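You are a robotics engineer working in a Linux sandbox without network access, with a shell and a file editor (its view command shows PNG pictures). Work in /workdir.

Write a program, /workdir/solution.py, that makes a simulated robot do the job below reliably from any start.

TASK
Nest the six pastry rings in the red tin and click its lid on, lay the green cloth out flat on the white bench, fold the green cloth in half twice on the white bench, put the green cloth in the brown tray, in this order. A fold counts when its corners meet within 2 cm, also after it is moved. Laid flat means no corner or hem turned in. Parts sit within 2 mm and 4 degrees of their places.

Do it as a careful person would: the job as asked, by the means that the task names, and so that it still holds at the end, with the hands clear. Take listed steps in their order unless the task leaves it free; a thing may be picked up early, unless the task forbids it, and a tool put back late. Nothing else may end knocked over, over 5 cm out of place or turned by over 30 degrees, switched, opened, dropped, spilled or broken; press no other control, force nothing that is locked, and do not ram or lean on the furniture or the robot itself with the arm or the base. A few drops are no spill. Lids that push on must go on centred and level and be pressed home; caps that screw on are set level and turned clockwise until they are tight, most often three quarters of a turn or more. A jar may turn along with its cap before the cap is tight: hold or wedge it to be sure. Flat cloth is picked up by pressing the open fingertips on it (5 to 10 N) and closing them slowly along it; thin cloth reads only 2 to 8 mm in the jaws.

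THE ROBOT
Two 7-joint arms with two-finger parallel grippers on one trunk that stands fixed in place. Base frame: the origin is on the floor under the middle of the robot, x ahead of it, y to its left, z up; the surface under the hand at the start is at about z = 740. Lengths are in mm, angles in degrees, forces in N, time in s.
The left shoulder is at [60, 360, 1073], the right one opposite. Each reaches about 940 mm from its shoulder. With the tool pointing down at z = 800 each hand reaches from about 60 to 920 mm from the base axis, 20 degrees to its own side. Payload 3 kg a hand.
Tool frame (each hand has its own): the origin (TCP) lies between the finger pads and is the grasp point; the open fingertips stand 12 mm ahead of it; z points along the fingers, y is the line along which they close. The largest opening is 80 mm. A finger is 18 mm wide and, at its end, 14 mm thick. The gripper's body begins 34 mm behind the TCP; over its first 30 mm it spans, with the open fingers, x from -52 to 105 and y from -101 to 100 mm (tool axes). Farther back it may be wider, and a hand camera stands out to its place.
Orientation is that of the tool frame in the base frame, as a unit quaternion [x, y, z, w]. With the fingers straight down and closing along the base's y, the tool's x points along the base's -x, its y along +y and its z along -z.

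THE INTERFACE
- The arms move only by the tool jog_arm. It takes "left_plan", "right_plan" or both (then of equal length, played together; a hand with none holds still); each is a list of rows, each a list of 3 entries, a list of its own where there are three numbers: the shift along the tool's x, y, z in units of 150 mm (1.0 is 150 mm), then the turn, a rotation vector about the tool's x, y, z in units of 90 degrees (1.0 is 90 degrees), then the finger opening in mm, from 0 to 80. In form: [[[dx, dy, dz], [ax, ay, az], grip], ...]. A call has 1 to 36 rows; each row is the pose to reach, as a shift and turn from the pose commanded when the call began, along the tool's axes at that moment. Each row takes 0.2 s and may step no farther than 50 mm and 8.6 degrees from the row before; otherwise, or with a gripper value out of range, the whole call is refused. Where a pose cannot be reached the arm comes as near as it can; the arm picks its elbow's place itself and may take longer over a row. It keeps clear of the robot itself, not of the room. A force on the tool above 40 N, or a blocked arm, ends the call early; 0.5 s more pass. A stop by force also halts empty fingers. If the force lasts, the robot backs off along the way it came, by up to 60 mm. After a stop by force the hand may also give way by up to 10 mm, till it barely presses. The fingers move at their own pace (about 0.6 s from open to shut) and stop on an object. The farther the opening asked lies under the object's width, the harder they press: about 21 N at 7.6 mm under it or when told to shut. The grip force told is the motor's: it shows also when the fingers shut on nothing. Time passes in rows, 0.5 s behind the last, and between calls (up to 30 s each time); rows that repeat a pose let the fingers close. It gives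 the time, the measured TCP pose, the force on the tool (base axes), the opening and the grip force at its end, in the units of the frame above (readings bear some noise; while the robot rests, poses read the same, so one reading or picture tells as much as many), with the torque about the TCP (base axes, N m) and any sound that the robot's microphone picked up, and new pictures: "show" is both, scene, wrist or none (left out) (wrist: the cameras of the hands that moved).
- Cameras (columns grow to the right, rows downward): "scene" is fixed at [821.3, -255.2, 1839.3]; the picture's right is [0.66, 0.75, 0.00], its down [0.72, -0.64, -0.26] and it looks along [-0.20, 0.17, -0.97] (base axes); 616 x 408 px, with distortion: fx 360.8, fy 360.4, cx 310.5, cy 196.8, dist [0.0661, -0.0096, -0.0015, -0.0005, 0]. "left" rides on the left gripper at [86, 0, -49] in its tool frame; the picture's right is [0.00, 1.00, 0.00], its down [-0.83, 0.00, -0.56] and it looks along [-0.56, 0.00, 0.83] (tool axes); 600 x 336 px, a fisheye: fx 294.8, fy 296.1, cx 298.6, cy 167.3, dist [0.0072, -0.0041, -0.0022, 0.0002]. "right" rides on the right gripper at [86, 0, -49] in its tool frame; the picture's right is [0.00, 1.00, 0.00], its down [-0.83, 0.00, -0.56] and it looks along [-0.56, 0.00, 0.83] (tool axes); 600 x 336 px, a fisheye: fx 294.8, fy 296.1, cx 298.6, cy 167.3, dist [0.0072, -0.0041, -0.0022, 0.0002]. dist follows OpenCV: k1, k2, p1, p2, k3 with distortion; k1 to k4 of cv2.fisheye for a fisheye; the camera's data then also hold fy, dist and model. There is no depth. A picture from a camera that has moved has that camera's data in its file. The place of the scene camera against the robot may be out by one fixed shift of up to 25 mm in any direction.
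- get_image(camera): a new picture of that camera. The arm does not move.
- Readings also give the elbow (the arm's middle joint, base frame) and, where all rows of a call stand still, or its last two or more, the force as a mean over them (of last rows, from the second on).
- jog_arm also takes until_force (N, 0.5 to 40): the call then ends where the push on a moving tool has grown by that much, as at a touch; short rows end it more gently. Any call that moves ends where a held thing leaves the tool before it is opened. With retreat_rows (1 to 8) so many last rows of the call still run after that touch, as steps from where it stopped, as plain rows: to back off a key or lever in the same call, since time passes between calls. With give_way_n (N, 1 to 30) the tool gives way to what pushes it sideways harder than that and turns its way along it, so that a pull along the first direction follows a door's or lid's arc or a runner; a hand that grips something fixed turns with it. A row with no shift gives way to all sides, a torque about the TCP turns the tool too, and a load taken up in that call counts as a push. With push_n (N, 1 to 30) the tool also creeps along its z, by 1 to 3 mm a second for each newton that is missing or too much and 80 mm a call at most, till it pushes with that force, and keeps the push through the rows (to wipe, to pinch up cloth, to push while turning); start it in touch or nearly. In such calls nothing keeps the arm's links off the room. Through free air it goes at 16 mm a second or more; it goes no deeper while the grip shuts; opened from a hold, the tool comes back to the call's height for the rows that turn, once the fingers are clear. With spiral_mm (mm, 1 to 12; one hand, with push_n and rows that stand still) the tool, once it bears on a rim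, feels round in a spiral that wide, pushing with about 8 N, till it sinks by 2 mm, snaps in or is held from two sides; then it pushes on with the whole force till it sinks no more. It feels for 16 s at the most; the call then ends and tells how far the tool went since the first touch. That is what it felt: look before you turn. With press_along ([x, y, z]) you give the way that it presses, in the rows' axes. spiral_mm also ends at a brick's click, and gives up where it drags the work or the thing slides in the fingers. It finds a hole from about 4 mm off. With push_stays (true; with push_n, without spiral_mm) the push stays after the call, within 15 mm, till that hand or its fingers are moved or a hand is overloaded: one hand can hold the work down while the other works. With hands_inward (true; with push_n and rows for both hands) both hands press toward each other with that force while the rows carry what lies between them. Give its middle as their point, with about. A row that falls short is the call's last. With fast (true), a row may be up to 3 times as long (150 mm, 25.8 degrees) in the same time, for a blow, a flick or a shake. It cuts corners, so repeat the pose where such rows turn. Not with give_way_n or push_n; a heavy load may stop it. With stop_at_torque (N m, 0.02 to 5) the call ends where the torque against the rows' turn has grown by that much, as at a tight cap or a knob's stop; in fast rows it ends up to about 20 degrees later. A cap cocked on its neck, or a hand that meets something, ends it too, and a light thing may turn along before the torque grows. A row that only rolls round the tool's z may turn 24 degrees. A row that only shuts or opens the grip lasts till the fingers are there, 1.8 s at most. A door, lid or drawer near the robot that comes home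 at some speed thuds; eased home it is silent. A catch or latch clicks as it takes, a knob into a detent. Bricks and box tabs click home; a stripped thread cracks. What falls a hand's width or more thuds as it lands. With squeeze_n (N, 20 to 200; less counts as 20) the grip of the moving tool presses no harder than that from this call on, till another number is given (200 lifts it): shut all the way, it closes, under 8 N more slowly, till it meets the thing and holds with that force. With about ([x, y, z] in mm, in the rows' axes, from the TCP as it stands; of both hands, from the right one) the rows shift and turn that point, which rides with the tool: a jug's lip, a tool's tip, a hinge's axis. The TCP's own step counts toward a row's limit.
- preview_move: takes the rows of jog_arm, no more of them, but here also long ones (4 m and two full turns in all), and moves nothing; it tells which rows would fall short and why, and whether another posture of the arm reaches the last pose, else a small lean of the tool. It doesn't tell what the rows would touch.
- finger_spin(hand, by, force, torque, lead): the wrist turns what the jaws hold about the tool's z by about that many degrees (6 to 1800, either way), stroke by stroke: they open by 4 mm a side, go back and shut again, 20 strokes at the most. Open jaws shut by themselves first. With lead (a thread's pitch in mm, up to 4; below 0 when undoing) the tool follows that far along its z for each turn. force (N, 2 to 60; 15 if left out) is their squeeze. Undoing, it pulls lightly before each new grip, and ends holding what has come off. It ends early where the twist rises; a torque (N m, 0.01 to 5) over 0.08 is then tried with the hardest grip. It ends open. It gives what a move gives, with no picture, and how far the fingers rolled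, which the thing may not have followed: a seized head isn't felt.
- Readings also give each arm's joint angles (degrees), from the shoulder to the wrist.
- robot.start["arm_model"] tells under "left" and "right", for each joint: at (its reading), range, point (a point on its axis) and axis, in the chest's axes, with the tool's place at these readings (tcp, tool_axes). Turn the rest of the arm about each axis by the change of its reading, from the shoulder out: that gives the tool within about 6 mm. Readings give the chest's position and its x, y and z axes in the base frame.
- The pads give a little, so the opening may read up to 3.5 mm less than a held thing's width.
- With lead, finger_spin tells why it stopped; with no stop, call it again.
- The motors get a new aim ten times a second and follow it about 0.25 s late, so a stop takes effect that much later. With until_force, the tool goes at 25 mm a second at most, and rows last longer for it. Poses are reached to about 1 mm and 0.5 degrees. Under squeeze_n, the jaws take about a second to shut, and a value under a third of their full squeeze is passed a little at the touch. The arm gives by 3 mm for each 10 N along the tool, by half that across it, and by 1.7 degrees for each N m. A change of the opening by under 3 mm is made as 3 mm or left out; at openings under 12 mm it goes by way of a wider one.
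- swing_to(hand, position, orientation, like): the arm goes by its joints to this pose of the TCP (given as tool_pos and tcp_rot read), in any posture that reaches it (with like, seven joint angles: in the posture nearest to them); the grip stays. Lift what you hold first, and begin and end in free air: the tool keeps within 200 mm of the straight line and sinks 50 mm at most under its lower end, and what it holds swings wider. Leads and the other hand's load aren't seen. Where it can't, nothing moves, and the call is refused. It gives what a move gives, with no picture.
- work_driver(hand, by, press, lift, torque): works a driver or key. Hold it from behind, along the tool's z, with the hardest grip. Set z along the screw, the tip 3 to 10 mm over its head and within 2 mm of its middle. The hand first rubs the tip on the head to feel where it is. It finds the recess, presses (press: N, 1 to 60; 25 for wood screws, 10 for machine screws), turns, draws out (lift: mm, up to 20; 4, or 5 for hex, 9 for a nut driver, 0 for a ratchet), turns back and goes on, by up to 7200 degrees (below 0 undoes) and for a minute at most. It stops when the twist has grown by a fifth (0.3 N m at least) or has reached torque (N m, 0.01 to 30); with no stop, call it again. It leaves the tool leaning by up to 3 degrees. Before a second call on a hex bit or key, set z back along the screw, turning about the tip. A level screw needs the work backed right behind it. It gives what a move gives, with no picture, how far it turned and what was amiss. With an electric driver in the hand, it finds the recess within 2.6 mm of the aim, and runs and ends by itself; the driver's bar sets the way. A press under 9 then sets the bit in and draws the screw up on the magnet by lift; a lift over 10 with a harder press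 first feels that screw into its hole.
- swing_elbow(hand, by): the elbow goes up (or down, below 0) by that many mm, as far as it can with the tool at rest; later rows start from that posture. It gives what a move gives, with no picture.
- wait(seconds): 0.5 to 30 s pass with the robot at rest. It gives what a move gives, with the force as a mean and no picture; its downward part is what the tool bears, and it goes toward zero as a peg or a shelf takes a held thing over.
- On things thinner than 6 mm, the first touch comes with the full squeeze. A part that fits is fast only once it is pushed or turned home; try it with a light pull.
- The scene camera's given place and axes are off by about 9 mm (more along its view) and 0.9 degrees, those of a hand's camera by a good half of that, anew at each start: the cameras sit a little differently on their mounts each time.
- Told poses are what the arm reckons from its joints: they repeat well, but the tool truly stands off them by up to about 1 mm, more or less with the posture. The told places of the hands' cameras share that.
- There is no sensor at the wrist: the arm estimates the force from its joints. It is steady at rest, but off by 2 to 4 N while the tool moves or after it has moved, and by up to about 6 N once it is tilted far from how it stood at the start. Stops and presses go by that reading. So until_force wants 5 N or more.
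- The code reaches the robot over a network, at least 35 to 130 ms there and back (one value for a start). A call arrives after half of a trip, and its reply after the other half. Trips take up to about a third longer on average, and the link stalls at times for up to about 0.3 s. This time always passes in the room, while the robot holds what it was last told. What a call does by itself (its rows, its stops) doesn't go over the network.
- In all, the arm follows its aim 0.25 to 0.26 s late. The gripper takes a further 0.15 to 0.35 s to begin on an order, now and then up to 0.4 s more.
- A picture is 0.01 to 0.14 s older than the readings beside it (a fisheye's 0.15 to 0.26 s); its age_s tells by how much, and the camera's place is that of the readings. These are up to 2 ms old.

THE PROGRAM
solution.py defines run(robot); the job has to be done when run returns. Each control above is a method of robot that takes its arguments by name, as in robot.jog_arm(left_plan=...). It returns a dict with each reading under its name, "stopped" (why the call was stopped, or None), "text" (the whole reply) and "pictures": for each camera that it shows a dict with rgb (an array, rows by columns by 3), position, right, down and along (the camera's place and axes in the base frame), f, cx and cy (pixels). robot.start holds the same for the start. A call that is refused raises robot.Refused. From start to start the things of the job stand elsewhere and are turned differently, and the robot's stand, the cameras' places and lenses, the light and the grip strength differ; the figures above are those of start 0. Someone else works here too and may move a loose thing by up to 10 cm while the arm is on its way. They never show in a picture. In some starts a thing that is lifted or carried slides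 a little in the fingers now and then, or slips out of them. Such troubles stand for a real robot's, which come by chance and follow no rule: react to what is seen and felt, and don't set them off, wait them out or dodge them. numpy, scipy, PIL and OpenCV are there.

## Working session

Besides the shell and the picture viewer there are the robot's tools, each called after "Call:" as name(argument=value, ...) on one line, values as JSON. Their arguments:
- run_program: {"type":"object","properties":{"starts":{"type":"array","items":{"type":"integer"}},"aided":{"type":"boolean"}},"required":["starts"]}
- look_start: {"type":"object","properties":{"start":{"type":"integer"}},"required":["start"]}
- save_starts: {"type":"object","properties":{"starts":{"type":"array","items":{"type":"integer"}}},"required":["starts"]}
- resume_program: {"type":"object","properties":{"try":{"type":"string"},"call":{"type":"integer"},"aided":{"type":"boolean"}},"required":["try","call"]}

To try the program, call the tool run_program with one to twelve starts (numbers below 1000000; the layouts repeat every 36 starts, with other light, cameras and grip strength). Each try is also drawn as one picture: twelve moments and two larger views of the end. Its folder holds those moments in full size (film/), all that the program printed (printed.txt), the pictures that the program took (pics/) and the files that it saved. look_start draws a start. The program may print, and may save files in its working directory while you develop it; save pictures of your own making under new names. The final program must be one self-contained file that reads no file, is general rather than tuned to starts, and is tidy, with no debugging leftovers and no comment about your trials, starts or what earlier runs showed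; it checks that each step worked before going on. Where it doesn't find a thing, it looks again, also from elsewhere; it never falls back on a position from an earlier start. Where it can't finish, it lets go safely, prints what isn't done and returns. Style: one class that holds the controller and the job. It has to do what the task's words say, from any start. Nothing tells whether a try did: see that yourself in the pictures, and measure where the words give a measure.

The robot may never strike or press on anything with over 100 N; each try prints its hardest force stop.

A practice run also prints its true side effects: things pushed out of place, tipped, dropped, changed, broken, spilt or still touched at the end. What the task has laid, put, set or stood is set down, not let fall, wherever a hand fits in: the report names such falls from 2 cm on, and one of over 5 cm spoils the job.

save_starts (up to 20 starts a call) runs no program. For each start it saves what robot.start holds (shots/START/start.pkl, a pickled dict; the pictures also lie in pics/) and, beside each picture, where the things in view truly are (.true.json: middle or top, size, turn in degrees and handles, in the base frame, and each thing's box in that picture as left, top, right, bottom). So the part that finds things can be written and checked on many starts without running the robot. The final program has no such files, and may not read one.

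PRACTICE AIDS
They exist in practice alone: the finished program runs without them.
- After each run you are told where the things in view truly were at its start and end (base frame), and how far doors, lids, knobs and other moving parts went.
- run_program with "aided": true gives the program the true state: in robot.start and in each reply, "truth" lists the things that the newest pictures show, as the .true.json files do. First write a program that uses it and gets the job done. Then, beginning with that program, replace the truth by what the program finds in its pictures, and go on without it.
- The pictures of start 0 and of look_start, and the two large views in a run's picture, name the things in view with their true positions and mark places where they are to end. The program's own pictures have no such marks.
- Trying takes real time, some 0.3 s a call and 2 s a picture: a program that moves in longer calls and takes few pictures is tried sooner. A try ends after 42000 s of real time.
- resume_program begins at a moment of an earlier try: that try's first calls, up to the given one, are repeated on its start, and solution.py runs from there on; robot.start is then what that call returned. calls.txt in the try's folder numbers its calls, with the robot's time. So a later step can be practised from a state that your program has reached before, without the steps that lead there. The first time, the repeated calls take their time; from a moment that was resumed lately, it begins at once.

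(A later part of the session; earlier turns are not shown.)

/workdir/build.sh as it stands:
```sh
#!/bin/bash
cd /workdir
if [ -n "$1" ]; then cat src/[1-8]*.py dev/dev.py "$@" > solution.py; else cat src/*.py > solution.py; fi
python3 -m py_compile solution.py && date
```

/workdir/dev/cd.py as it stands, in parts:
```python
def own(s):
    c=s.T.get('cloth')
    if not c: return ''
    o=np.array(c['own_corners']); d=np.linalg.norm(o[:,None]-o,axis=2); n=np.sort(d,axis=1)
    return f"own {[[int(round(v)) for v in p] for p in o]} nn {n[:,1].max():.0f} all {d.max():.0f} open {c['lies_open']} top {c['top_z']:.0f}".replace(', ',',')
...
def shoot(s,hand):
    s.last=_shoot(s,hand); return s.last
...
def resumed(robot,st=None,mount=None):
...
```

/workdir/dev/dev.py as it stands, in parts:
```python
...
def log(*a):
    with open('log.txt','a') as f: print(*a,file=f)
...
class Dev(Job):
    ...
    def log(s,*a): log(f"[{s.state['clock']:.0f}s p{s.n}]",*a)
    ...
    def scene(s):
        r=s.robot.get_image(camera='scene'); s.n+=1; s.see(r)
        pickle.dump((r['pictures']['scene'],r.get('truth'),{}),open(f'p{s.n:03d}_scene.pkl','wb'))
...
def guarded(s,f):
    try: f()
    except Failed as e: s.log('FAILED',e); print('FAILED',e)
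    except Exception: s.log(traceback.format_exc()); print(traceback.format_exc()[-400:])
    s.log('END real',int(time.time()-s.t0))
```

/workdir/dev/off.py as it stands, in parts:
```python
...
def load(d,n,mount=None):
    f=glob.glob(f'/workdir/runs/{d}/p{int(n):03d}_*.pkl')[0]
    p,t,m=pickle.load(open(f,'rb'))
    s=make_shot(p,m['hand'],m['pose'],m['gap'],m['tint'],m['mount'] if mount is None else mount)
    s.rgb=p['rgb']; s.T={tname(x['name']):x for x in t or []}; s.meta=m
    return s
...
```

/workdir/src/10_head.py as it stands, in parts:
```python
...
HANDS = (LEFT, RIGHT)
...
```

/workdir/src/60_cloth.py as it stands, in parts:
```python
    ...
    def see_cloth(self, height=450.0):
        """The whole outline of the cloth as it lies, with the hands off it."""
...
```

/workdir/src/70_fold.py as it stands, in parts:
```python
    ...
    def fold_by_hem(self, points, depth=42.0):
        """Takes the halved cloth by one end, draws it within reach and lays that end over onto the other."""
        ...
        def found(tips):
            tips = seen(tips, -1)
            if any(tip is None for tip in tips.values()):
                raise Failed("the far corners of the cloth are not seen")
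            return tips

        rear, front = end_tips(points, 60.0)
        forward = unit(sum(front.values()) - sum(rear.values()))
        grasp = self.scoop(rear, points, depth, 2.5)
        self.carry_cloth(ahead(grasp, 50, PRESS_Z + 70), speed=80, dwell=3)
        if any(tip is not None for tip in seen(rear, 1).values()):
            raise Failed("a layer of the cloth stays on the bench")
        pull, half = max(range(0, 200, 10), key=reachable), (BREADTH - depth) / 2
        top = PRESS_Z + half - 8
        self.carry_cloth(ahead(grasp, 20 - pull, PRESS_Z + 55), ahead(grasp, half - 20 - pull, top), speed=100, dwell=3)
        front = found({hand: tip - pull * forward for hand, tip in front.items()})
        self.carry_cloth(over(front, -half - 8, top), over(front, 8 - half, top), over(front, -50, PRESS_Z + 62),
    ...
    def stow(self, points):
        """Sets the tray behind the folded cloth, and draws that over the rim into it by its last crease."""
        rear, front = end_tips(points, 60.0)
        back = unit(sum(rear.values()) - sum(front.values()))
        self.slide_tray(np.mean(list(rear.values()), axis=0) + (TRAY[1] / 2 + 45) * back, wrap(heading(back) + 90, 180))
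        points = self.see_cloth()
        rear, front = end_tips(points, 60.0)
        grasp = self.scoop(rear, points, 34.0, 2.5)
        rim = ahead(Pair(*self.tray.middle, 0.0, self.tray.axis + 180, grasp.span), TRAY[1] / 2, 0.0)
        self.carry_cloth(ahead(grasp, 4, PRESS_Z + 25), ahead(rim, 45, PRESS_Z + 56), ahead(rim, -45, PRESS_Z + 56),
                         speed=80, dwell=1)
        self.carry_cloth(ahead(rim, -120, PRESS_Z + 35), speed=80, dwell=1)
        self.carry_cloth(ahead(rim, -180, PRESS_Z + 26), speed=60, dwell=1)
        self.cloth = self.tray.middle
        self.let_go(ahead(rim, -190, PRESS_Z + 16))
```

```bash
cd /workdir && cat src/20_cloth_vision.py src/30_control.py src/50_room.py
```

```text
# ---------------------------------------------------------------- the cloth in pictures

def colour_map(shots, colour, z=BENCH_Z + 2):
    """The map cells that have a colour, and those that are seen at all."""
    seen = sum(map_of(shot, shot.visible, z) for shot in shots)
    coloured = sum(map_of(shot, colour_mask(shot, colour) * shot.visible, z) for shot in shots)
    mask = (coloured > np.maximum(0.5 * seen, 0.3)).astype(np.uint8)
    mask = cv2.morphologyEx(cv2.morphologyEx(mask, cv2.MORPH_OPEN, disc(3)), cv2.MORPH_CLOSE, disc(3))
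    return mask, seen > 0.5


def border(mask):
    """The outline, anticlockwise in even steps, of a map's largest patch; None if that is small."""
    contours = cv2.findContours(mask, cv2.RETR_EXTERNAL, cv2.CHAIN_APPROX_NONE)[0]
    contour = max(contours, key=cv2.contourArea, default=None)
    if contour is None or cv2.contourArea(contour) * CELL ** 2 < 4000:
        return None
    points = to_bench(contour[:, 0])
    points = gaussian_filter1d(points, 1.2, axis=0, mode="wrap")
    if area(points) < 0:
        points = points[::-1]
    closed = np.vstack([points, points[:1]])
    run = np.r_[0, np.cumsum(np.linalg.norm(np.diff(closed, axis=0), axis=1))]
    steps = np.arange(0, run[-1] - 1, CELL)
    points = np.c_[np.interp(steps, run, closed[:, 0]), np.interp(steps, run, closed[:, 1])]
    tangents = unit(np.roll(points, -2, axis=0) - np.roll(points, 2, axis=0))
    return points + 0.45 * CELL * tangents[:, ::-1] * [1, -1]


def cross(a, b):
    return a[..., 0] * b[..., 1] - a[..., 1] * b[..., 0]


def area(points):
    return cross(points, np.roll(points, -1, axis=0)).sum() / 2


def fit_line(points):
    """A point on the line through these points, and its direction from the first to the last."""
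    middle = points.mean(axis=0)
    along = np.linalg.svd(points - middle)[2][0]
    return middle, along * np.sign((points[-1] - points[0]) @ along)


def meet(first, second):
    """Where two lines cross."""
    return first[0] + first[1] * cross(second[0] - first[0], second[1]) / cross(first[1], second[1])


def find_corners(points):
    """The jutting corners of an outline."""
    ahead, behind = (unit(np.roll(points, -step, axis=0) - points) for step in (14, -14))
    angles = np.degrees(np.arctan2(cross(ahead, behind), (ahead * behind).sum(axis=1))) % 360
    corners = []
    for index in np.flatnonzero((angles < 135) & (angles == minimum_filter1d(angles, 29, mode="wrap"))):
        sides = [np.take(points, index + way * np.arange(3, 22), axis=0, mode="wrap") for way in (1, -1)]
        lines = [fit_line(side) for side in sides]
        angle = np.degrees(np.arccos(np.clip(lines[0][1] @ lines[1][1], -1, 1)))
        apex = meet(*lines) if 25 < angle < 150 else points[index]
        blunt = float(np.linalg.norm(apex - points[index]))
        rough = max(np.abs(cross(side - line[0], line[1])).max() for side, line in zip(sides, lines))
        corners.append(SimpleNamespace(
            tip=apex if blunt < 5 else points[index], angle=angle, blunt=blunt,
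            inward=unit(ahead[index] + behind[index]), flaw=blunt + rough + abs(angle - 90) / 4))
    return corners


def nearest(points, places):
    """The points of an outline that are nearest to some places."""
    return points[np.linalg.norm(points - np.asarray(places)[..., None, :], axis=-1).argmin(axis=-1)]


def depth_in(points, xy):
    """How far a place lies inside an outline; below 0, outside."""
    return cv2.pointPolygonTest(points.astype(np.float32), (float(xy[0]), float(xy[1])), True)


def fit_rectangle(points, snap=24.0):
    """The four straight sides that fit an outline; its corners go anticlockwise, a long side first.

    Where the outline has a sharp corner close by, that is taken.
    """
    box = cv2.boxPoints(cv2.minAreaRect(points.astype(np.float32))).astype(float)
    box = box if area(box) > 0 else box[::-1]
    box = np.roll(box, -int(np.linalg.norm(box[1] - box[0]) < np.linalg.norm(box[2] - box[1])), axis=0)
    lines = [fit_line(nearest(points, np.linspace(a, b, 40)[3:-3])) for a, b in zip(box, np.roll(box, -1, axis=0))]
    corners = box
    if all(cross(lines[i - 1][1], lines[i][1]) > 0.8 for i in range(4)):
        corners = np.array([meet(lines[i - 1], lines[i]) for i in range(4)])
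    sharp = [corner for corner in find_corners(points) if abs(corner.angle - 90) < 20 and corner.blunt < 7]
    matches = [[corner.tip for corner in sharp if np.linalg.norm(corner.tip - xy) < snap] for xy in corners]
    corners = np.array([tips[0] if tips else xy for tips, xy in zip(matches, corners)])
    sides = np.roll(corners, -1, axis=0) - corners
    return SimpleNamespace(
        corners=corners, middle=corners.mean(axis=0), axis=wrap(heading(sides[0] - sides[2]), 180),
        lengths=np.linalg.norm(sides[::2], axis=1), breadths=np.linalg.norm(sides[1::2], axis=1),
        rough=max(abs(depth_in(corners, xy)) for xy in points[::3]), sharp=all(matches),
        blunt=np.linalg.norm(nearest(points, corners) - corners, axis=1).max())


def measures(rectangle, length, breadth, under, over):
    """Whether an outline is a clean rectangle whose sides are this long, within a margin."""
    errors = np.r_[rectangle.lengths - length, rectangle.breadths - breadth]
    return -under < errors.min() and errors.max() < over and rectangle.rough < 14 and rectangle.blunt < 20


def lies_flat(points):
    """Whether an outline is that of the whole cloth, with no corner or hem turned in."""
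    rectangle = fit_rectangle(points)
    return (area(points) > 0.94 * LENGTH * BREADTH and measures(rectangle, LENGTH, BREADTH, 28, 20)
            and rectangle.breadths.min() > BREADTH - 14 and rectangle.sharp)


def ahead(pair, distance, z):
    """A pair shifted forward, square to its line, and set at a height."""
    x, y = np.array(pair[:2]) + distance * direction(pair.line - 90)
    return pair._replace(x=x, y=y, z=z)


def hem_pair(tips, depth, z=PRESS_Z):
    """The pair that holds a cloth this far ahead of the hem between two corners."""
    along = unit(tips[LEFT] - tips[RIGHT])
    left, right = (tips[hand] - SIDE[hand] * SCOOP_INSET[hand] * along for hand in HANDS)
    hem = Pair(*(left + right) / 2, 0.0, 90 + wrap(heading(along) - 90), np.linalg.norm(left - right))
    return ahead(hem, depth, z)


def end_tips(points, forward):
    """The left and right corners of a rectangle's rear side and of its front side, as seen along a heading."""
    corners = fit_rectangle(points).corners
    corners = corners[np.argsort(corners @ direction(forward))]
    return [dict(zip(HANDS, end[np.argsort(end @ direction(forward - 90))])) for end in (corners[:2], corners[2:])]


def corner_on_bench(shot, tip, inward, outward):
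    """Where a picture shows a corner of cloth lying, near a place; else None.

    The cloth is taken to lie inward of its hem, and to end outward along it.
    """
    depths, sides = np.arange(-55.0, 40.0), np.arange(-50.0, 45.0)
    xy = tip + depths[:, None, None] * inward + sides[:, None] * outward
    pixels = project(shot, np.dstack([xy, np.full(xy.shape[:2], BENCH_Z + 2)]))
    cloth = sample(colour_mask(shot, "cloth") * shot.visible, pixels) > 0.5
    cloth = cv2.morphologyEx(cloth.astype(np.uint8), cv2.MORPH_OPEN, disc(5))
    if cloth.sum() < 200:
        return None
    depth = np.median(depths[cloth.argmax(axis=0)][cloth.any(axis=0)])
    side = np.median(sides[::-1][cloth[:, ::-1].argmax(axis=1)][cloth.any(axis=1)])
    return tip + depth * inward + side * outward


def middle_pair(points):
    """The pair that pinches the middles of a rectangle's long sides."""
    corners = fit_rectangle(points).corners
    ends = nearest(points, [corners[:2].mean(axis=0), corners[2:].mean(axis=0)])
    along = unit(corners[:2].sum(axis=0) - corners[2:].sum(axis=0))
    middle = corners.mean(axis=0)
    middle += along * ((ends.mean(axis=0) - middle) @ along)
    return Pair(*middle, PRESS_Z, wrap(heading(along), 180), (ends[0] - ends[1]) @ along - 2 * HEM_DEPTH)


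def long_edges(points):
    """Pairs of corners, the left one first, that may be the ends of one of the cloth's long edges."""
    edges = []
    for left, right in permutations(find_corners(points), 2):
        along = left.tip - right.tip
        if LENGTH - 60 < np.linalg.norm(along) < LENGTH + 20 and abs(heading(along) - 90) < 52:
            beyond = cross(points - right.tip, unit(along))
            way = -np.sign(beyond.mean())           # the side on which the cloth's body is not
            clean, other = sorted((left, right), key=lambda corner: corner.flaw)
            covered = [xy for xy in np.linspace(clean.tip, other.tip, 200) if depth_in(points, xy) > 12]
            edges.append(SimpleNamespace(
                corners={LEFT: left, RIGHT: right}, way=way, flaw=1.5 * clean.flaw + other.flaw,
                overhang=(way * beyond).max(), seam=covered[0] if covered else None,
                along=unit(other.tip - clean.tip), clean=clean))
    return edges


def seam_contrast(shot, start, along):
    """How dark a line a picture shows on the cloth, from near a place on in about this direction."""
    steps, offsets = np.arange(0, 90, 2.0), np.arange(-22, 22.1, 1.0)
    contrasts = []
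    for angle in np.arange(-12, 12.1, 1.5) + heading(along):
        xy = start + steps[:, None, None] * direction(angle) + offsets[:, None] * across(direction(angle))
        pixels = project(shot, np.dstack([xy, np.full(xy.shape[:2], BENCH_Z + 4)]))
        light = np.log(sample(shot.grey, pixels) + 1)
        cloth = sample(colour_mask(shot, "cloth") * shot.visible, pixels) > 0.9
        darkness = (light[:, :-8] + light[:, 8:]) / 2 - light[:, 4:-4]
        contrasts.append((darkness * cloth[:, :-8] * cloth[:, 8:]).mean(axis=0).max())
    return max(contrasts)


def has_moved(shot, points):
    """Whether a picture shows cloth well outside an earlier outline."""
    mask = colour_map([shot], "cloth")[0] & colour_map([shot], "cloth", BENCH_Z + 24)[0]
    around = np.zeros_like(mask)
    cv2.circle(around, tuple(int(v) for v in to_cells(shot.pose)), int(260 / CELL), 1, -1)
    cv2.fillPoly(around, [to_cells(points).astype(np.int32)], 0)
    return cv2.morphologyEx(mask & around, cv2.MORPH_OPEN, disc(7)).sum() * CELL ** 2 > 1200


# ---------------------------------------------------------------- the bench and the tray in pictures

def bench_edge(shots, start, outward):
    """Where the bench ends, going from a place on it in a direction."""
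    steps = np.arange(0, 560, CELL)
    xy = start + steps[:, None, None] * outward + np.arange(-150, 151, 10)[:, None] * across(outward)
    strength = np.zeros(len(steps) - 6)
    for shot in shots:
        pixels = project(shot, np.dstack([xy, np.full(xy.shape[:2], BENCH_Z)]))
        grey, chroma, seen = (sample(image, pixels) for image in (shot.grey, shot.chroma, shot.visible))
        change = (np.abs(grey[6:] - grey[:-6]) + np.abs(chroma[6:] - chroma[:-6])) / (grey[:-6] + 10)
        strength = np.maximum(strength, np.median(change * (seen[6:] * seen[:-6] > 0.9), axis=1))
    return start + steps[np.argmax(strength > min(0.7 * strength.max(), 0.3))] * outward


def detect_tray(shot):
    """The rectangle of the tray's rim, or None."""
    mask = colour_map([shot], "brown", TRAY_RIM_Z)[0]
    _, labels, stats, _ = cv2.connectedComponentsWithStats(cv2.morphologyEx(mask, cv2.MORPH_CLOSE, disc(7)))
    for index in 1 + np.argsort(-stats[1:, cv2.CC_STAT_AREA])[:4]:
        points = border((labels == index).astype(np.uint8))
        if points is not None:
            rectangle = fit_rectangle(points, snap=0)
            if np.abs([rectangle.lengths - TRAY[0], rectangle.breadths - TRAY[1]]).max() < 22:
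                return rectangle
    return None


class Job:
    """The robot's controller and the job."""

    def __init__(self, robot):
        self.robot = robot
        self.state = robot.start
        chest = np.array(self.state["chest position"])
        self.shoulder = {h: chest + self.state["arm_model"][h]["point"][0] for h in HANDS}
        self.grip = {hand: 80.0 for hand in HANDS}
        self.mount = {hand: np.zeros(7) for hand in HANDS}
        self.tint = {}
        self.places = {}
        self.nested = []
        self.pile = np.zeros((0, 2))
        self.load = {hand: None for hand in HANDS}
        self.hold = np.zeros(3)
        self.off_centre = {hand: 0.0 for hand in HANDS}
        self.tin_bias = 0.0
        self.snapped = False
        self.near_edge = self.left_edge = None
        self.work = self.cloth = self.tray = self.tray_home = None

    # ------------------------------------------------------------ arms

    def pose(self, hand):
        """The hand's pose, with its yaw unwound as far as the wrist is."""
        position = np.array(self.state[hand + "_tool_pos"], float)
        axes = Rotation.from_quat(self.state[hand + "_tcp_rot"]).as_matrix()
        yaw, tilt, roll = Rotation.from_matrix(axes @ DOWN).as_euler("ZYX", degrees=True)
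        wound = self.bearing(hand, position) + SIDE[hand] * self.state[hand + "_joint angles"][6]
        return np.r_[position, wound + wrap(yaw - wound), tilt, roll]

    def gap(self, hand):
        return self.state[hand + "_finger_gap"]

    def bearing(self, hand, xy):
        return heading(xy[:2] - self.shoulder[hand][:2])

    def slack(self, hand, pose):
        """How far a pose lies within the arm's reach and the wrist's range; below 0, outside."""
        axis = tool_axes(pose)[:, 2]
        wrist = pose[:3] - 207 * axis - self.shoulder[hand]
        depth = wrist @ axis
        span = np.hypot(np.linalg.norm(wrist - depth * axis) - 88, depth)
        twist = SIDE[hand] * (pose[3] - self.bearing(hand, pose))
        return min(712 - span, span - 245, 2 * (twist + 192), 2 * (102 - twist))

    def path_slack(self, hand, poses):
        return min(self.slack(hand, a + (b - a) * t) for a, b in zip(poses, poses[1:])
                   for t in np.linspace(0, 1, 9)[1:])

    def move(self, paths, speed=220.0, dwell=0, **options):
        """Takes hands through lists of poses together; tells whether they got there."""
        poses = {hand: [self.pose(hand)] for hand in paths}
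        for goals in zip(*paths.values()):
            steps = [goal - poses[hand][-1] for hand, goal in zip(paths, goals)]
            count = int(np.ceil(max(max(np.linalg.norm(step[:3]) / min(0.2 * speed, 48),
                                        (np.linalg.norm(step[3:5]) + abs(step[5])) / 8, 1e-3)
                                    for step in steps)))
            for hand, step in zip(paths, steps):
                start = poses[hand][-1]
                poses[hand] += [start + step * (i + 1) / count for i in range(count)]
        poses = {hand: rows[1:] + rows[-1:] * dwell for hand, rows in poses.items()}
        for first in range(0, max(len(next(iter(poses.values()))) - 1, 1), 35):
            chunk = {hand: rows[first:first + 36] for hand, rows in poses.items()}
            self.jog({hand: self.rows(hand, rows) for hand, rows in chunk.items()}, **options)
            if self.state["stopped"] or any(np.linalg.norm(self.pose(hand)[:3] - rows[-1][:3]) > 16
                                            for hand, rows in chunk.items()):
                return False
        return True

    def rows(self, hand, poses):
        here = self.pose(hand)
        axes = tool_axes(here)
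        return [[((pose[:3] - here[:3]) @ axes / 150).tolist(),
                 (Rotation.from_matrix(axes.T @ tool_axes(pose)).as_rotvec(degrees=True) / 90).tolist(),
                 self.grip[hand]] for pose in poses]

    def jog(self, plans, **options):
        try:
            self.state = self.robot.jog_arm(**{h + "_plan": rows for h, rows in plans.items()}, **options)
        except self.robot.Refused as refusal:
            raise Failed(f"a move was refused: {refusal}") from refusal
        self.snapped |= any(line.startswith("heard") and ("snap" in line or "click" in line)
                            for line in self.state["text"].splitlines())

    def go(self, hand, *poses, **options):
        return self.move({hand: poses}, **options)

    def settle(self, hand, pose):
        """Goes to a pose close by, as exactly as the arm can."""
        for _ in range(3):
            self.go(hand, pose, speed=120, dwell=1)
            if np.linalg.norm(self.pose(hand)[:2] - pose[:2]) < 0.4:
                break

    def fingers(self, hands, *openings, **options):
        """Takes the fingers through these openings while the hands stand still."""
        openings = [float(np.clip(opening, 0, 80)) for opening in openings]
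        self.jog({hand: [[[0, 0, 0], [0, 0, 0], opening] for opening in openings] for hand in hands},
                 **options)
        self.grip.update({hand: openings[-1] for hand in hands})

    def route(self, hand, start, goal, z):
        """Poses that lead from start to goal at the height z or above, within reach."""
        ends = [raised(start, max(start[2], z)), raised(goal, max(goal[2], z))]
        routes = [ends]
        bearings = [self.bearing(hand, end) for end in ends]
        for radius in (560, 460, 660):
            easy = [np.r_[self.shoulder[hand][:2] + radius * direction(bearing), end[2:]]
                    for bearing, end in zip(bearings, ends)]
            routes.append([ends[0], *easy, ends[1]])
        return max(routes, key=lambda poses: min(self.path_slack(hand, poses), 0)) + [goal]

    def travel(self, hand, goal, z=SAFE_Z, **options):
        poses = self.route(hand, self.pose(hand), goal, z)
        moving = [b for a, b in zip([self.pose(hand)] + poses, poses) if np.abs(b - a).max() > 1]
        return self.go(hand, *(moving or [goal]), **options)

    def park(self, hand):
        """Takes a hand out of the other's way."""
        rest = pose_at([400, SIDE[hand] * 470], 1060)
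        if np.linalg.norm(self.pose(hand) - rest) > 10:
            self.travel(hand, rest)
            self.straighten(hand)

    def straighten(self, hand):
        """Brings the elbow back on top if it has wandered off."""
        joints = self.state[hand + "_joint angles"]
        if abs(joints[2]) > 45 or abs(joints[4]) > 60:
            pose = self.pose(hand)
            bearing = self.bearing(hand, pose)
            like = [-SIDE[hand] * bearing, 0, 0, 135, 0, 45, SIDE[hand] * (pose[3] - bearing)]
            try:
                self.state = self.robot.swing_to(
                    hand=hand, position=pose[:3].tolist(),
                    orientation=self.state[hand + "_tcp_rot"], like=[float(q) for q in like])
            except self.robot.Refused:
                pass

    # ------------------------------------------------------------ cameras

    def shoot(self, hand):
        picture = self.robot.get_image(camera=hand)["pictures"][hand]
        if hand not in self.tint:
            self.tint[hand] = bench_tint(picture["rgb"])
        return make_shot(picture, hand, self.pose(hand), self.gap(hand), self.tint[hand], self.mount[hand])

    def look_from(self, hand, pose, z=SAFE_Z):
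        self.travel(hand, pose, z, dwell=3)
        return self.shoot(hand)

    def view_pose(self, hand, xy, height, yaw=0.0):
        """A pose within reach from which the camera, about this high, has xy in mid view."""
        for tilt in (30, 20, 10, 0, -10):
            pose = pose_at(xy, BENCH_Z, yaw, tilt)
            axes = tool_axes(pose)
            ray = axes @ unit([-0.5, 0.0, 0.866])
            pose[:3] += ray * height / ray[2] - axes @ CAMERA
            if self.slack(hand, pose) > 15:
                return pose
        middle = self.shoulder[hand][:2] + 520 * direction(self.bearing(hand, pose))
        if np.linalg.norm(middle - xy) < 30:
            return pose_at(middle, 1000, 0, 20)
        return self.view_pose(hand, xy + 30 * unit(middle - xy), height, yaw)

    # ------------------------------------------------------------ making room

    def slide_tin(self, xy):
        """Takes the closed tin by its knob and shifts it, barely off the bench, without turning it."""
        for _ in range(6):
            hand, foot = self.tin_hand(), self.seat("lid")
            if np.linalg.norm(foot[:2] - xy) < 12:
                return
            self.park(OTHER[hand])
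            grasps = [pose_at(foot, foot[2] + hold_height("lid"), self.bearing(hand, foot) + SIDE[hand] * twist, tilt)
                      for tilt in TILTS for twist in sorted(range(-180, 91, 15), key=abs)]
            grasp = max(grasps, key=lambda pose: min(8, self.slack(hand, self.close_view(hand, pose)), self.path_slack(
                hand, [shifted(pose, 50 * UP), pose, np.r_[xy, pose[2:]], np.r_[xy, pose[2] + 50, pose[3:]]])))
            self.grip[hand] = KNOB + 16
            fits = detect_round(self.look_from(hand, self.close_view(hand, grasp)), "lid", foot[2])
            if not fits:
                self.places["lid"] = self.places["tin"]
                self.find_again("lid")
            self.places["tin"] = np.r_[(fits[0].foot if fits else self.places["lid"])[:2], BENCH_Z]
            if fits and np.linalg.norm(fits[0].foot - foot) < 12:
                grasp[:2] = fits[0].foot[:2]
                self.shift_tin(hand, grasp, xy)
        raise Failed("the tin could not be shifted")

    def shift_tin(self, hand, grasp, xy):
        self.go(hand, shifted(grasp, 45 * UP), shifted(grasp, 20 * UP), speed=150)
        try:
            self.grasp(hand, "lid", grasp, self.seat("lid"))
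        except Failed:
            return self.release(hand)
        start = shifted(self.pose(hand), 2 * UP)
        goal = np.r_[xy, start[2:]]
        ease = np.r_[unit(goal - start)[:2], 0.0] * min(6, np.linalg.norm(goal - start) / 8)
        if self.go(hand, start, shifted(start, ease), shifted(start, 3 * ease), shifted(goal, -3 * ease),
                   shifted(goal, -ease), goal, speed=100):
            self.go(hand, shifted(goal, -5 * UP), until_force=6)
        self.places["tin"] = np.r_[self.pose(hand)[:2], BENCH_Z]
        return self.release(hand)

    def find_tray(self):
        """Looks for the tray, first where it was last seen."""
        spots = [(x, y) for y in (-420, -200) for x in (560, 420, 700)]
        self.grip[RIGHT] = 80.0
        for xy in ([] if self.tray is None else [self.tray.middle]) + spots:
            for _ in range(2):
                tray = detect_tray(self.look_from(RIGHT, self.view_pose(RIGHT, np.array(xy, float), 440)))
                if tray is None:
                    break
                if np.linalg.norm(tray.middle - xy) < 70:
                    self.tray = tray
                    return
                xy = tray.middle
        raise Failed("the tray is not found")

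    def slide_tray(self, xy, axis):
        """Takes the tray by its left rim and slides it to a place, with its long sides at this heading."""
        self.park(LEFT)
        for _ in range(5):
            self.find_tray()
            way, turn = xy - self.tray.middle, axis - self.tray.axis
            if np.linalg.norm(way) < 15 and abs(turn) < 7:
                return
            path = []
            for share in (0.0, 0.03, 0.1, 0.3, 0.5, 0.7, 0.9, 0.97, 1.0):
                yaw = self.tray.axis + share * turn
                rim = self.tray.middle + share * way + (TRAY[1] / 2 - 1) * across(direction(yaw))
                path.append(pose_at(rim, TRAY_RIM_Z + 1, yaw))
            self.grip[RIGHT] = 30.0
            self.travel(RIGHT, shifted(path[0], 24 * UP), z=830, dwell=2)
            if self.go(RIGHT, path[0], until_force=6):
                self.fingers([RIGHT], 0, 0)
                if self.gap(RIGHT) > LEAST_GAP and self.go(RIGHT, *path[1:], speed=100):
                    self.tray.middle = xy
                self.fingers([RIGHT], 20, 20)
            self.go(RIGHT, shifted(self.pose(RIGHT), 50 * UP), speed=150)
        raise Failed("the tray could not be slid")

    def make_room(self):
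        """Chooses where on the bench to work on the cloth, and takes the tin out of the way."""
        self.park(LEFT)
        self.find_tray()
        self.tray_home = (self.tray.middle, self.tray.axis)
        self.work = np.array([max(self.near_edge + 190, 600), max(self.tray.corners[:, 1].max() + 345, 20)])
        self.cloth = self.work
        aside = np.array([730, self.left_edge - 80])
        if self.places["tin"][1] < aside[1] - 30 or self.places["tin"][0] < aside[0] - 100:
            self.slide_tin(aside)
```

```bash
cd /workdir && cat src/60_cloth.py dev/dev.py dev/cd.py dev/c4.py
```

```text
    # ------------------------------------------------------------ seeing the cloth

    def cloth_outline(self, shots):
        """The cloth's outline in some pictures, and the points at which their view cuts it off."""
        mask, seen = colour_map(shots, "cloth")
        mask[:, int(to_cells([0, self.left_edge - 15])[0]):] = 0
        points = border(mask)
        if points is None:
            return None, []
        clear = cv2.erode(seen.astype(np.uint8), disc(9)).astype(np.float32)
        return points, points[sample(clear, to_cells(points)) < 0.5]

    def see_cloth(self, height=450.0):
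        """The whole outline of the cloth as it lies, with the hands off it."""
        spots = [self.cloth] + [self.work + [dx, dy] for dy in (0, -350, 300) for dx in (-100, 150)]
        for xy in spots:
            shots = []
            for _ in range(4):
                hand = RIGHT if xy[1] < 130 else LEFT
                self.park(OTHER[hand])
                self.grip[hand] = 80.0
                shots.append(self.look_from(hand, self.view_pose(hand, xy, height)))
                points, cut = self.cloth_outline(shots)
                if points is None:
                    break
                self.cloth = points.mean(axis=0)
                if not len(cut) or len(shots) == 4:
                    return points
                xy = (self.cloth + nearest(cut, cut.mean(axis=0))) / 2
        raise Failed("the cloth is not found")

    def is_free(self, xy):
        """Whether fingers can press here: on the bench, clear of the tin and of the tray's rim."""
        return (xy[0] > self.near_edge + 10 and abs(depth_in(self.tray.corners, xy)) > 28
                and np.linalg.norm(xy - self.places["tin"][:2]) > 90)

    # ------------------------------------------------------------ handling the cloth

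    def lean(self, hand, pose):
        """This pose, leaning no more than the arm's reach calls for."""
        pivot = across(direction(self.bearing(hand, pose)))
        poses = [turned(pose, pivot, -angle) for angle in (0, 8, 16, 24, 32, 40, -10, -20)]
        return max((pose for pose in poses if pose is poses[0] or underside(pose) > BENCH_Z + 14),
                   key=lambda pose: min(self.slack(hand, pose), 18))

    def pinch_pose(self, hand, xy, yaw):
        """A pose within reach that has both fingertips on the bench, either side of a line along the yaw."""
        middle = self.bearing(hand, xy) - SIDE[hand] * 45
        yaw = middle + wrap(yaw - middle)
        return max((pose_at(xy, PRESS_Z, yaw, tilt) for tilt in (0, 8, -8, 16, -15, 24)),
                   key=lambda pose: min(self.slack(hand, pose), self.slack(hand, raised(pose, 840)), 10))

    def corner_pose(self, hand, corner):
        return self.pinch_pose(hand, corner.tip + CORNER_DEPTH * corner.inward, heading(corner.inward))

    def pair_poses(self, pair):
        poses = {}
        for hand in HANDS:
            xy = np.array(pair[:2]) + SIDE[hand] * pair.span / 2 * direction(pair.line)
            pose = pose_at(xy, pair.z, pair.line - 90 - SIDE[hand] * pair.toe, -pair.splay)
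            poses[hand] = turned(pose, direction(pair.line), pair.pitch)
        return poses

    def as_held(self, like):
        """A pair like this one, but placed where the hands are."""
        left, right = self.pose(LEFT)[:3], self.pose(RIGHT)[:3]
        return Pair(*(left + right) / 2, heading(left - right), np.linalg.norm((left - right)[:2]), *like[5:])

    def rub(self, hands, opening, toward=None, push=7.5):
        """Presses the fingertips on the cloth and takes them slowly along it to an opening.

        Given a level direction, the hands follow so that the fingers on that side stay where they are.
        """
        def plan(hand):
            now = min(self.gap(hand), 80)
            gaps = [self.grip[hand]] * 3 + [*np.linspace(now, opening, count), opening, opening]
            way = np.r_[(0, 0) if toward is None else toward, 0] @ tool_axes(self.pose(hand)) / 300
            return [[(way * (max(now, 4) - max(before, 4))).tolist(), [0, 0, 0], float(gap)]
                    for before, gap in zip([now] * 4 + gaps[3:], gaps)]

        for _ in range(4):
            count = 2 + int(max(abs(self.gap(hand) - opening) for hand in hands) / (9 if toward is None else 4))
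            self.jog({hand: plan(hand) for hand in hands}, push_n=push)
            if not self.state["stopped"]:
                break
            self.grip.update({hand: min(self.gap(hand), 80) for hand in hands})
        self.grip.update({hand: opening for hand in hands})

    def touch_down(self, poses):
        """From above these poses, sets the open fingertips on the cloth."""
        def descend(height, **options):
            return self.move({hand: [raised(pose, PRESS_Z + height)] for hand, pose in poses.items()}, **options)

        if not descend(34, speed=150, dwell=2):
            raise Failed("the hands did not get to the cloth")
        if descend(12, until_force=8):
            descend(-4, speed=10, until_force=5)

    def pinch(self, poses):
        self.touch_down(poses)
        self.rub(poses, 0.0)
        if not all(LEAST_GAP < self.gap(hand) < 25 for hand in poses):
            self.move({hand: [shifted(self.pose(hand), 6 * UP)] for hand in poses}, speed=40)
            self.fingers(poses, 20, 40, 40)
            self.lift_hands(poses)
            raise Failed("a pinch missed the cloth")

    def pinch_with(self, hand, pose, clear=830.0):
        self.grip[hand] = PINCH_OPENING
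        self.travel(hand, raised(pose, clear), z=clear)
        self.pinch({hand: pose})

    def hover(self, poses, points, opening=PINCH_OPENING):
        """Takes both hands above these poses, and checks that the cloth still has this outline."""
        apart = 70 * unit((poses[LEFT] - poses[RIGHT])[:2])
        for hand in sorted(HANDS, key=lambda hand: SIDE[hand] * self.pose(hand)[1]):
            self.grip[hand] = opening
            self.travel(hand, self.lean(hand, raised(shifted(poses[hand], SIDE[hand] * apart), 880)))
        self.move({hand: [raised(pose, 840)] for hand, pose in poses.items()}, dwell=2)
        if any(has_moved(self.shoot(hand), points) for hand in HANDS):
            raise Failed("the cloth has been moved")

    def pinch_with_both(self, poses, points):
        self.hover(poses, points)
        self.pinch(poses)

    def lift_hands(self, hands, by=70.0):
        self.move({hand: [self.lean(hand, shifted(self.pose(hand), by * UP))] for hand in hands}, speed=120)

    def check_hold(self, hands, arrived=True):
        if min(self.gap(hand) for hand in hands) < LEAST_GAP:
            raise Failed("the cloth slipped")
        if not arrived:
            raise Failed("the hands were held up")

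    def move_pair(self, *pairs, **options):
        """Takes both hands through some pairs of poses; tells whether they got there."""
        stations = [self.as_held(pairs[0])]
        for pair in pairs:
            count = 1 + int(abs(pair.line - stations[-1].line) / 12)
            stations += [Pair(*row) for row in np.linspace(stations[-1], pair, count + 1)[1:]]
        poses = [self.pair_poses(station) for station in stations[1:]]
        return self.move({hand: [self.lean(hand, pose[hand]) for pose in poses] for hand in HANDS}, **options)

    def carry_cloth(self, *pairs, stops=False, **options):
        self.check_hold(HANDS, self.move_pair(*pairs, **options) or stops)

    def stretch(self, pair, slack=25.0):
        """Goes to a pair's place and pulls the cloth taut, up to its span; gives the span then."""
        self.carry_cloth(pair._replace(span=min(self.as_held(pair).span, pair.span) - slack), dwell=2)
        self.carry_cloth(pair, speed=60, until_force=6, stops=True)
        return self.as_held(pair).span

    def lay(self, end, way, hang, run_up=95.0, floor=BENCH_Z):
        """Lays down what hangs this far from both hands, which go forward (1) or back (-1) to the end."""
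        def before(distance, height, pitch=0.0):
            x, y = np.array(end[:2]) - way * distance * direction(end.line - 90)
            return end._replace(x=x, y=y, z=floor + height, pitch=pitch)

        self.carry_cloth(before(hang + run_up, hang + 45), speed=180, dwell=4)
        self.carry_cloth(before(hang + run_up, hang + run_up / 4), before(hang - 55, hang - 42),
                         before(30, 45, end.pitch), before(0, TIP + 10, end.pitch), speed=120, dwell=1)
        self.cloth = np.array(before(hang / 2, 0)[:2])

    def smooth_corners(self):
        """Lets go of two corners with the fingertips on them, and strokes them outward."""
        poses = {hand: shifted(self.pinch_pose(hand, self.pose(hand)[:2], self.pose(hand)[3]), UP) for hand in HANDS}
        self.move({hand: [shifted(pose, 6 * UP), pose] for hand, pose in poses.items()}, speed=20)
        self.fingers(HANDS, 16, 32, 48, 48)
        self.move({hand: [shifted(pose, -14 * direction(pose[3]))] for hand, pose in poses.items()}, speed=30)
        self.lift_hands(HANDS)

    def sweep_off(self, end, way, by):
        """Lets go of a held edge; the trailing fingers lay it over as the hands go on."""
        self.fingers(HANDS, 14, 26, 26)
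        onward = np.r_[way * by * direction(end.line - 90), 4.0]
        self.move({hand: [shifted(self.pose(hand), onward)] for hand in HANDS}, speed=60)
        self.lift_hands(HANDS)
        aside = 50 * direction(end.line)
        self.move({hand: [self.lean(hand, shifted(self.pose(hand), SIDE[hand] * aside))] for hand in HANDS})

    def put_down(self):
        """Lowers whatever cloth the hands hold onto the work place, and frees them."""
        hands = [hand for hand in HANDS if self.grip[hand] < 5 and self.gap(hand) > LEAST_GAP]
        empty = [hand for hand in HANDS if hand not in hands]
        if empty:
            self.fingers(empty, 40)
        if len(hands) == 1:
            self.park(empty[0])
        if hands:
            poses = {hand: self.pose(hand) for hand in hands}
            shift = self.work - np.mean([pose[:2] for pose in poses.values()], axis=0)
            top = max(900, *(pose[2] for pose in poses.values()))
            self.move({hand: [self.lean(hand, pose_at(pose[:2] + by, z, pose[3]))
                              for by, z in ((0, top), (shift, top), (shift, 790))] for hand, pose in poses.items()})
            self.fingers(hands, 40, 40)
            self.cloth = self.work
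        low = [hand for hand in HANDS if self.pose(hand)[2] < SAFE_Z]
        if low:
            self.lift_hands(low, 90)

    # ------------------------------------------------------------ spreading the cloth

    def trail(self, hand, length):
        """Hangs the cloth from a hand and lays its lower end out on the bench; gives where that should be."""
        side, middle = SIDE[hand], np.array([min(self.work[0], 580), np.clip(self.work[1], -35, 35)])

        def at(offset, height):
            return self.lean(hand, pose_at(middle + [0, side * offset], BENCH_Z + height, -side * 80))

        here = self.pose(hand)
        self.check_hold([hand], self.go(hand, self.lean(hand, raised(here, max(here[2], 860))),
                                        at(-150, length + 20), dwell=4))
        self.check_hold([hand], self.go(hand, at(20, length - 130), at(0.93 * length - 150, 0.31 * length)))
        return middle - [0, side * 70]

    def take_tail(self, hand):
        """The other hand trails the cloth; this one pinches its free end, which is a corner."""
        length, away = DIAGONAL, np.array([0.0, SIDE[hand]])
        for _ in range(3):
            self.park(hand)
            expected = self.trail(OTHER[hand], length)
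            self.grip[hand] = 80.0
            points = self.cloth_outline([self.look_from(hand, self.view_pose(hand, expected, 330))])[0]
            short = 300 if points is None else expected @ away - (points @ away).max()
            if short < 150:
                break
            length -= 0.7 * short
        else:
            raise Failed("the end of the cloth is not found")
        tip = points[np.argmax(points @ away)]
        ends = [corner for corner in find_corners(points) if (tip - corner.tip) @ away < 25
                and corner.inward @ away < -0.3] or [SimpleNamespace(tip=tip, inward=-away, flaw=0)]
        self.pinch_with(hand, self.corner_pose(hand, min(ends, key=lambda corner: corner.flaw - corner.tip @ away / 2)))

    def take_anywhere(self, points, attempt):
        """Pinches the cloth at what looks most like a corner, later elsewhere; gives the hand."""
        middle = points.mean(axis=0)
        corners = sorted(find_corners(points), key=lambda corner: 4 * corner.flaw - np.linalg.norm(corner.tip - middle))
        spots = [(corner.tip + CORNER_DEPTH * corner.inward, heading(corner.inward)) for corner in corners[:3]]
        spots += [(xy, 0.0) for xy in (middle, *(points[::40] + middle) / 2) if depth_in(points, xy) > 20]
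        options = []
        for xy, yaw in spots:
            hand = RIGHT if xy[1] < 40 else LEFT
            pose = max((self.pinch_pose(hand, xy, yaw + turn) for turn in (0, 180)),
                       key=lambda pose: min(self.slack(hand, pose), 40))
            if self.is_free(xy) and self.slack(hand, pose) > 5:
                options.append((hand, pose))
        if not options:
            raise Failed("the cloth is out of reach")
        hand, pose = options[attempt % len(options)]
        self.park(OTHER[hand])
        self.pinch_with(hand, pose, clear=860)
        return hand

    def lay_by_diagonal(self, hand):
        """From any hold, finds two opposite corners and lays the cloth down folded between them."""
        end = Pair(self.work[0] - 150, self.work[1], 0.0, 90.0, DIAGONAL)
        for turn in range(4):
            hand = OTHER[hand]
            self.take_tail(hand)
            if turn:
                span = self.stretch(end._replace(x=self.work[0] + 100, z=BENCH_Z + 350))
                if span > DIAGONAL - 55:
                    self.lay(end._replace(span=span - 10), -1, 295)
                    return self.smooth_corners()
            pose = self.pose(OTHER[hand])
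            beside = self.pose(hand)[:2] - [0, SIDE[hand] * 300]
            self.go(OTHER[hand], self.lean(OTHER[hand], pose_at(beside, self.pose(hand)[2] + 90, pose[3])))
            self.fingers([OTHER[hand]], 20, 40, 40)
            self.lift_hands([OTHER[hand]])
        raise Failed("the cloth is tangled")

    def choose_edge(self, points):
        """The long edge with the cleanest corners that no other layer lies across, or None."""
        edges = [edge for edge in long_edges(points) if edge.clean.flaw < 14 and all(
            self.is_free(pose[:2]) and self.slack(hand, pose) > 3
            for hand, pose in ((hand, self.corner_pose(hand, edge.corners[hand])) for hand in HANDS))]
        open_edges = [edge for edge in edges if edge.overhang < 30 or edge.seam is None]
        if open_edges and area(points) > 0.6 * LENGTH * BREADTH:
            return min(open_edges, key=lambda edge: edge.flaw)
        edges = sorted((edge for edge in edges if edge.seam is not None), key=lambda edge: edge.flaw)[:2]
        if not edges or area(points) < 0.4 * LENGTH * BREADTH:
            return None
        spot = np.mean([edge.seam + 30 * edge.along for edge in edges], axis=0)
        hand = RIGHT if spot[1] < 60 else LEFT
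        self.park(OTHER[hand])
        shots = [self.look_from(hand, self.view_pose(hand, spot, 170, yaw)) for yaw in (0, -SIDE[hand] * 165)]
        for edge in edges:
            edge.contrast = sum(seam_contrast(shot, edge.seam, edge.along) for shot in shots)
        edge = max(edges, key=lambda edge: edge.contrast)
        return edge if len(edges) > 1 or edge.contrast > 0.08 or edge.overhang < 70 else None

    def lay_by_edge(self, edge, points):
        """Hangs the cloth from the corners of a long edge and lays it out, the same side up."""
        self.pinch_with_both({hand: self.corner_pose(hand, edge.corners[hand]) for hand in HANDS}, points)
        self.lift_hands(HANDS, 90)
        inset, hang = CORNER_DEPTH / np.sqrt(2), BREADTH - 42
        end = Pair(self.work[0] + edge.way * (BREADTH / 2 - inset), self.work[1], 0.0, 90.0, LENGTH, 90 + 45 * edge.way)
        span = self.stretch(end._replace(x=self.work[0] - edge.way * 100, z=BENCH_Z + hang + 60))
        self.lay(end._replace(span=span - 6), edge.way, hang)
        self.smooth_corners()

    def spread(self):
        """Works on the cloth until it lies flat; gives its outline."""
        in_a_row = misses = 0
        for _ in range(20):
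            points = self.see_cloth()
            if lies_flat(points) and abs(fit_rectangle(points).axis) > 65:
                return points
            try:
                edge = self.choose_edge(points) if in_a_row < 5 else None
                in_a_row = 0 if edge is None else in_a_row + 1
                if edge is None:
                    self.lay_by_diagonal(self.take_anywhere(points, misses))
                else:
                    self.lay_by_edge(edge, points)
            except Failed:
                misses += 1
                self.put_down()
        raise Failed("the cloth does not come to lie flat")


import pickle, time, traceback
np.set_printoptions(precision=1, suppress=True, linewidth=220)
def log(*a):
    with open('log.txt','a') as f: print(*a,file=f)
def tname(n): return n.replace(' pastry ring','').replace('red tin lid','lid').replace('red tin','tin').replace('green cloth','cloth')
class Dev(Job):
    n=0
    def __init__(s,robot):
        super().__init__(robot); s.T={}; s.see(robot.start); s.t0=time.time()
    def see(s,r):
        for t in r.get('truth') or []: s.T[tname(t['name'])]=t
    def log(s,*a): log(f"[{s.state['clock']:.0f}s p{s.n}]",*a)
    def jog(s,plans,**o):
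        super().jog(plans,**o)
        for l in s.state['text'].split('\n'):
            if not l.startswith(('left_','right_','chest','clock','left joints allow','right joints allow','stops so far')) and 'as much as was asked' not in l: s.log('  !',l[:200])
    def shoot(s,hand):
        real=s.robot.get_image; box={}
        class P:
            def get_image(_,camera):
                box['r']=real(camera=camera); return box['r']
        rob=s.robot; s.robot=P()
        try: shot=super().shoot(hand)
        finally: s.robot=rob
        s.n+=1; s.see(box['r']); shot.n=s.n
        pickle.dump((box['r']['pictures'][hand],box['r'].get('truth'),dict(hand=hand,pose=shot.pose,gap=s.gap(hand),tint=s.tint[hand],mount=s.mount[hand])),open(f'p{s.n:03d}_{hand}.pkl','wb'))
        return shot
    def scene(s):
        r=s.robot.get_image(camera='scene'); s.n+=1; s.see(r)
        pickle.dump((r['pictures']['scene'],r.get('truth'),{}),open(f'p{s.n:03d}_scene.pkl','wb'))
def traced(name,show=lambda s,a,r:''):
    f=getattr(Job,name)
    def g(s,*a,**k):
        try: r=f(s,*a,**k)
        except Failed as e:
            s.log(name,'FAILED',e); raise
        s.log(name,*[x for x in a if isinstance(x,str)],show(s,a,r)); return r
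    setattr(Dev,name,g)
def guarded(s,f):
    try: f()
    except Failed as e: s.log('FAILED',e); print('FAILED',e)
    except Exception: s.log(traceback.format_exc()); print(traceback.format_exc()[-400:])
    s.log('END real',int(time.time()-s.t0))
def own(s):
    c=s.T.get('cloth')
    if not c: return ''
    o=np.array(c['own_corners']); d=np.linalg.norm(o[:,None]-o,axis=2); n=np.sort(d,axis=1)
    return f"own {[[int(round(v)) for v in p] for p in o]} nn {n[:,1].max():.0f} all {d.max():.0f} open {c['lies_open']} top {c['top_z']:.0f}".replace(', ',',')
def mapimg(s,shot,points=None):
    rgb=pickle.load(open(f'p{shot.n:03d}_{shot.hand}.pkl','rb'))[0]['rgb']
    im=map_of(shot,np.ascontiguousarray(rgb[...,::-1]))
    if points is not None:
        for c in find_corners(points): cv2.circle(im,tuple(int(v) for v in to_cells(c.tip)),4,(0,255,255),1)
    for p in (s.T.get('cloth') or {}).get('own_corners',[]): cv2.drawMarker(im,tuple(int(v) for v in to_cells(p)),(0,0,255),cv2.MARKER_CROSS,5,1)
    cv2.imwrite(f'm{shot.n:03d}.jpg',im[:400,130:650][::-1,::-1])
_shoot=Dev.shoot
def shoot(s,hand):
    s.last=_shoot(s,hand); return s.last
Dev.shoot=shoot
def rs(r): return f"mid {r.middle} ax {r.axis:.0f} L {r.lengths} B {r.breadths} rough {r.rough:.0f} blunt {r.blunt:.0f}"
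def see_show(s,a,r):
    r=r[0]
    mapimg(s,s.last,r)
    if r is None: return 'none'
    return f"area {area(r)/1e3:.0f} "+' '.join(f"({c.tip[0]:.0f},{c.tip[1]:.0f} a{c.angle:.0f} b{c.blunt:.0f})" for c in find_corners(r))+'\n      '+rs(fit_rectangle(r))+'\n      '+own(s)
traced('cloth_outline',see_show)
def G(s): return f"gaps {s.gap(LEFT)} {s.gap(RIGHT)}"
def F(s,h): return np.array(s.state[h+'_contact_force'])
_jog=Dev.jog
def jog(s,plans,**o):
    _jog(s,plans,**o)
    if 'push_n' in o and 'press_along' not in o and list(plans.values())[0][-1][2]==0: s.log('pinch',*[f"{x} {s.pose(x)} Fz {F(s,x)[2]:.0f} gap {s.gap(x)}" for x in plans])
Dev.jog=jog
traced('stretch',lambda s,a,r:f"{r:.0f} {G(s)} F {F(s,LEFT)} {F(s,RIGHT)}")
traced('trail',lambda s,a,r:f"{a[1]:.0f} gap {s.gap(a[0])}")
traced('lay',lambda s,a,r:f"{G(s)} {s.pose(LEFT)} {s.pose(RIGHT)}")
traced('slide_tin',lambda s,a,r:f"{s.places['tin']}")
traced('find_tray',lambda s,a,r:rs(s.tray)+f" true {s.T.get('brown tray',{}).get('centre')}")
traced('make_room',lambda s,a,r:f"work {s.work} near {s.near_edge:.0f} left {s.left_edge:.0f}")
traced('choose_edge',lambda s,a,r:'none' if r is None else f"{r.corners[LEFT].tip} {r.corners[RIGHT].tip} way {r.way} flaw {r.flaw:.0f} over {r.overhang:.0f}")
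for _n in ('put_down','lay_by_diagonal','lay_by_edge','take_anywhere','fold_by_middle','fold_by_hem','scoop','slide_tray','spread'): traced(_n)
_seam=seam_contrast
def seam_contrast(shot,start,along):
    r=_seam(shot,start,along); log(f'   seam p{shot.n} {start} {heading(along):.0f} {r:.3f}'); return r
MOUNTS={27:([4.58,-3.06,6.69,.52,-.66,.04,.32],[-2.85,-2.75,8.06,-.21,.23,-.01,.33]),11:([.93,1.96,-12.39,-.07,.4,-.62,.09],[4.05,3.38,.16,-.43,.86,.04,.12])}
def resumed(robot,st=None,mount=None):
    s=Dev(robot); s.scene()
    s.mount={h:np.array(m,float) for h,m in zip(HANDS,mount or MOUNTS[st])}
    for h in HANDS: s.grip[h]=80. if s.gap(h)>12 else 0.
    b=s.T['white bench']['top']; s.near_edge=b[0]-340; s.left_edge=b[1]+610
    t=s.T.get('tin') or s.T['lid']; s.places={'tin':np.r_[t['centre'][:2],BENCH_Z]}; s.places['lid']=s.places['tin']; s.nested=[*RINGS,'lid']
    c=np.array(s.T['brown tray']['centre'][:2] if 'brown tray' in s.T else s.T['shift tray']['top'][:2]); s.tray_home=(np.array([b[0]-140,b[1]-400.]),0.)
    s.tray=SimpleNamespace(middle=c,axis=0.,corners=c+np.array([[-160,-125],[160,-125],[160,125],[-160,125.]]))
    s.work=np.array([max(s.near_edge+190,600),max(b[1]+70,20)],float); s.cloth=np.array(s.T['cloth']['centre'][:2])
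    return s
_carry=Job.move_pair
def move_pair(s,*a,**k):
    r=_carry(s,*a,**k)
    if getattr(s,'verbose',0): s.scene(); s.log('  carry',np.array(a[-1][:5]),G(s),own(s),J(s))
    return r
Job.move_pair=move_pair
def J(s): return ' '.join(str([int(q) for q in s.state[h+'_joint angles']]).replace(' ','') for h in HANDS)
_cob=corner_on_bench
def corner_on_bench(shot,tip,f,o):
    r=_cob(shot,tip,f,o); log(f'   left behind p{shot.n} {shot.hand}',None if r is None else np.array([(r-tip)@f,(r-tip)@o])); return r
def side_views(s,xy,yaws,hand=LEFT):
    s.grip[hand]=80.
    for yaw in yaws:
        p=pose_at(np.array(xy)-25*direction(yaw),795,yaw); s.look_from(hand,p,z=800)
def oc(s): s.scene(); return np.array(s.T['cloth']['own_corners'])
def exp(s):
    s.verbose=1
    pts=s.see_cloth(); s.fold_by_hem(pts)
    for h in HANDS: s.shoot(h)
    pts=s.see_cloth(); s.log('MARK fold2',own(s)); s.scene()
    rear,front=end_tips(pts,60.); g=s.scoop(rear,pts)
    s.carry_cloth(ahead(g,90,BENCH_Z+215),speed=100,dwell=3)
    for h in HANDS: s.shoot(h)
    s.lay(g,-1,165,run_up=40); s.lay_flap(g,-1,BENCH_Z+4); s.see_cloth()
def run(robot):
    s=resumed(robot,27); guarded(s,lambda:exp(s))
```

```bash
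cd /workdir && sed -i 's/self.scoop(rear, points, depth, 2.5)/self.scoop(rear, points, depth, -2.5)/; s/self.scoop(rear, points, 34.0, 2.5)/self.scoop(rear, points, 34.0, -2.5)/' src/70_fold.py && cat > dev/c4.py <<'EOF'
def exp(s):
    s.verbose=1
    pts=s.see_cloth(); s.fold_by_hem(pts,46.)
    for h in HANDS: s.shoot(h)
    pts=s.see_cloth(); s.log('MARK fold2',own(s)); s.scene()
    s.stow(pts)
    for h in HANDS: s.shoot(h)
    s.see_cloth()
def run(robot):
    s=resumed(robot,27); guarded(s,lambda:exp(s))
EOF
./build.sh dev/cd.py dev/c4.py; python3 - <<'EOF'
import pickle,glob
f=sorted(glob.glob('runs/051_start27/p*scene.pkl'))[-1]
t=pickle.load(open(f,'rb'))[1]
for x in t:
    if 'cloth' in x['name'] or 'tray' in x['name']: print(x)
EOF
```

```text
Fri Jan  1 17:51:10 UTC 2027
{'name': 'green cloth', 'centre': [586.0, 91.0, 744.0], 'corners': [[738.0, 88.0, 753.0], [540.0, 231.0, 741.0], [435.0, 90.0, 746.0], [637.0, -55.0, 743.0]], 'top_z': 762.0, 'own_corners': [[557.0, 231.0, 743.0], [524.0, 198.0, 757.0], [524.0, 209.0, 751.0], [540.0, 231.0, 741.0]], 'lies_open': 0.27}
{'name': 'shift tray', 'top': [520.0, -410.0, 744.0], 'size': [244.0, 314.0], 'yaw': -90.0}
{'name': 'brown tray', 'centre': [520.0, -410.0, 755.0], 'size': [250.0, 320.0, 30.0], 'yaw': -90.0, 'tilt': 0, 'foot_top_z': [740.0, 770.0]}
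```

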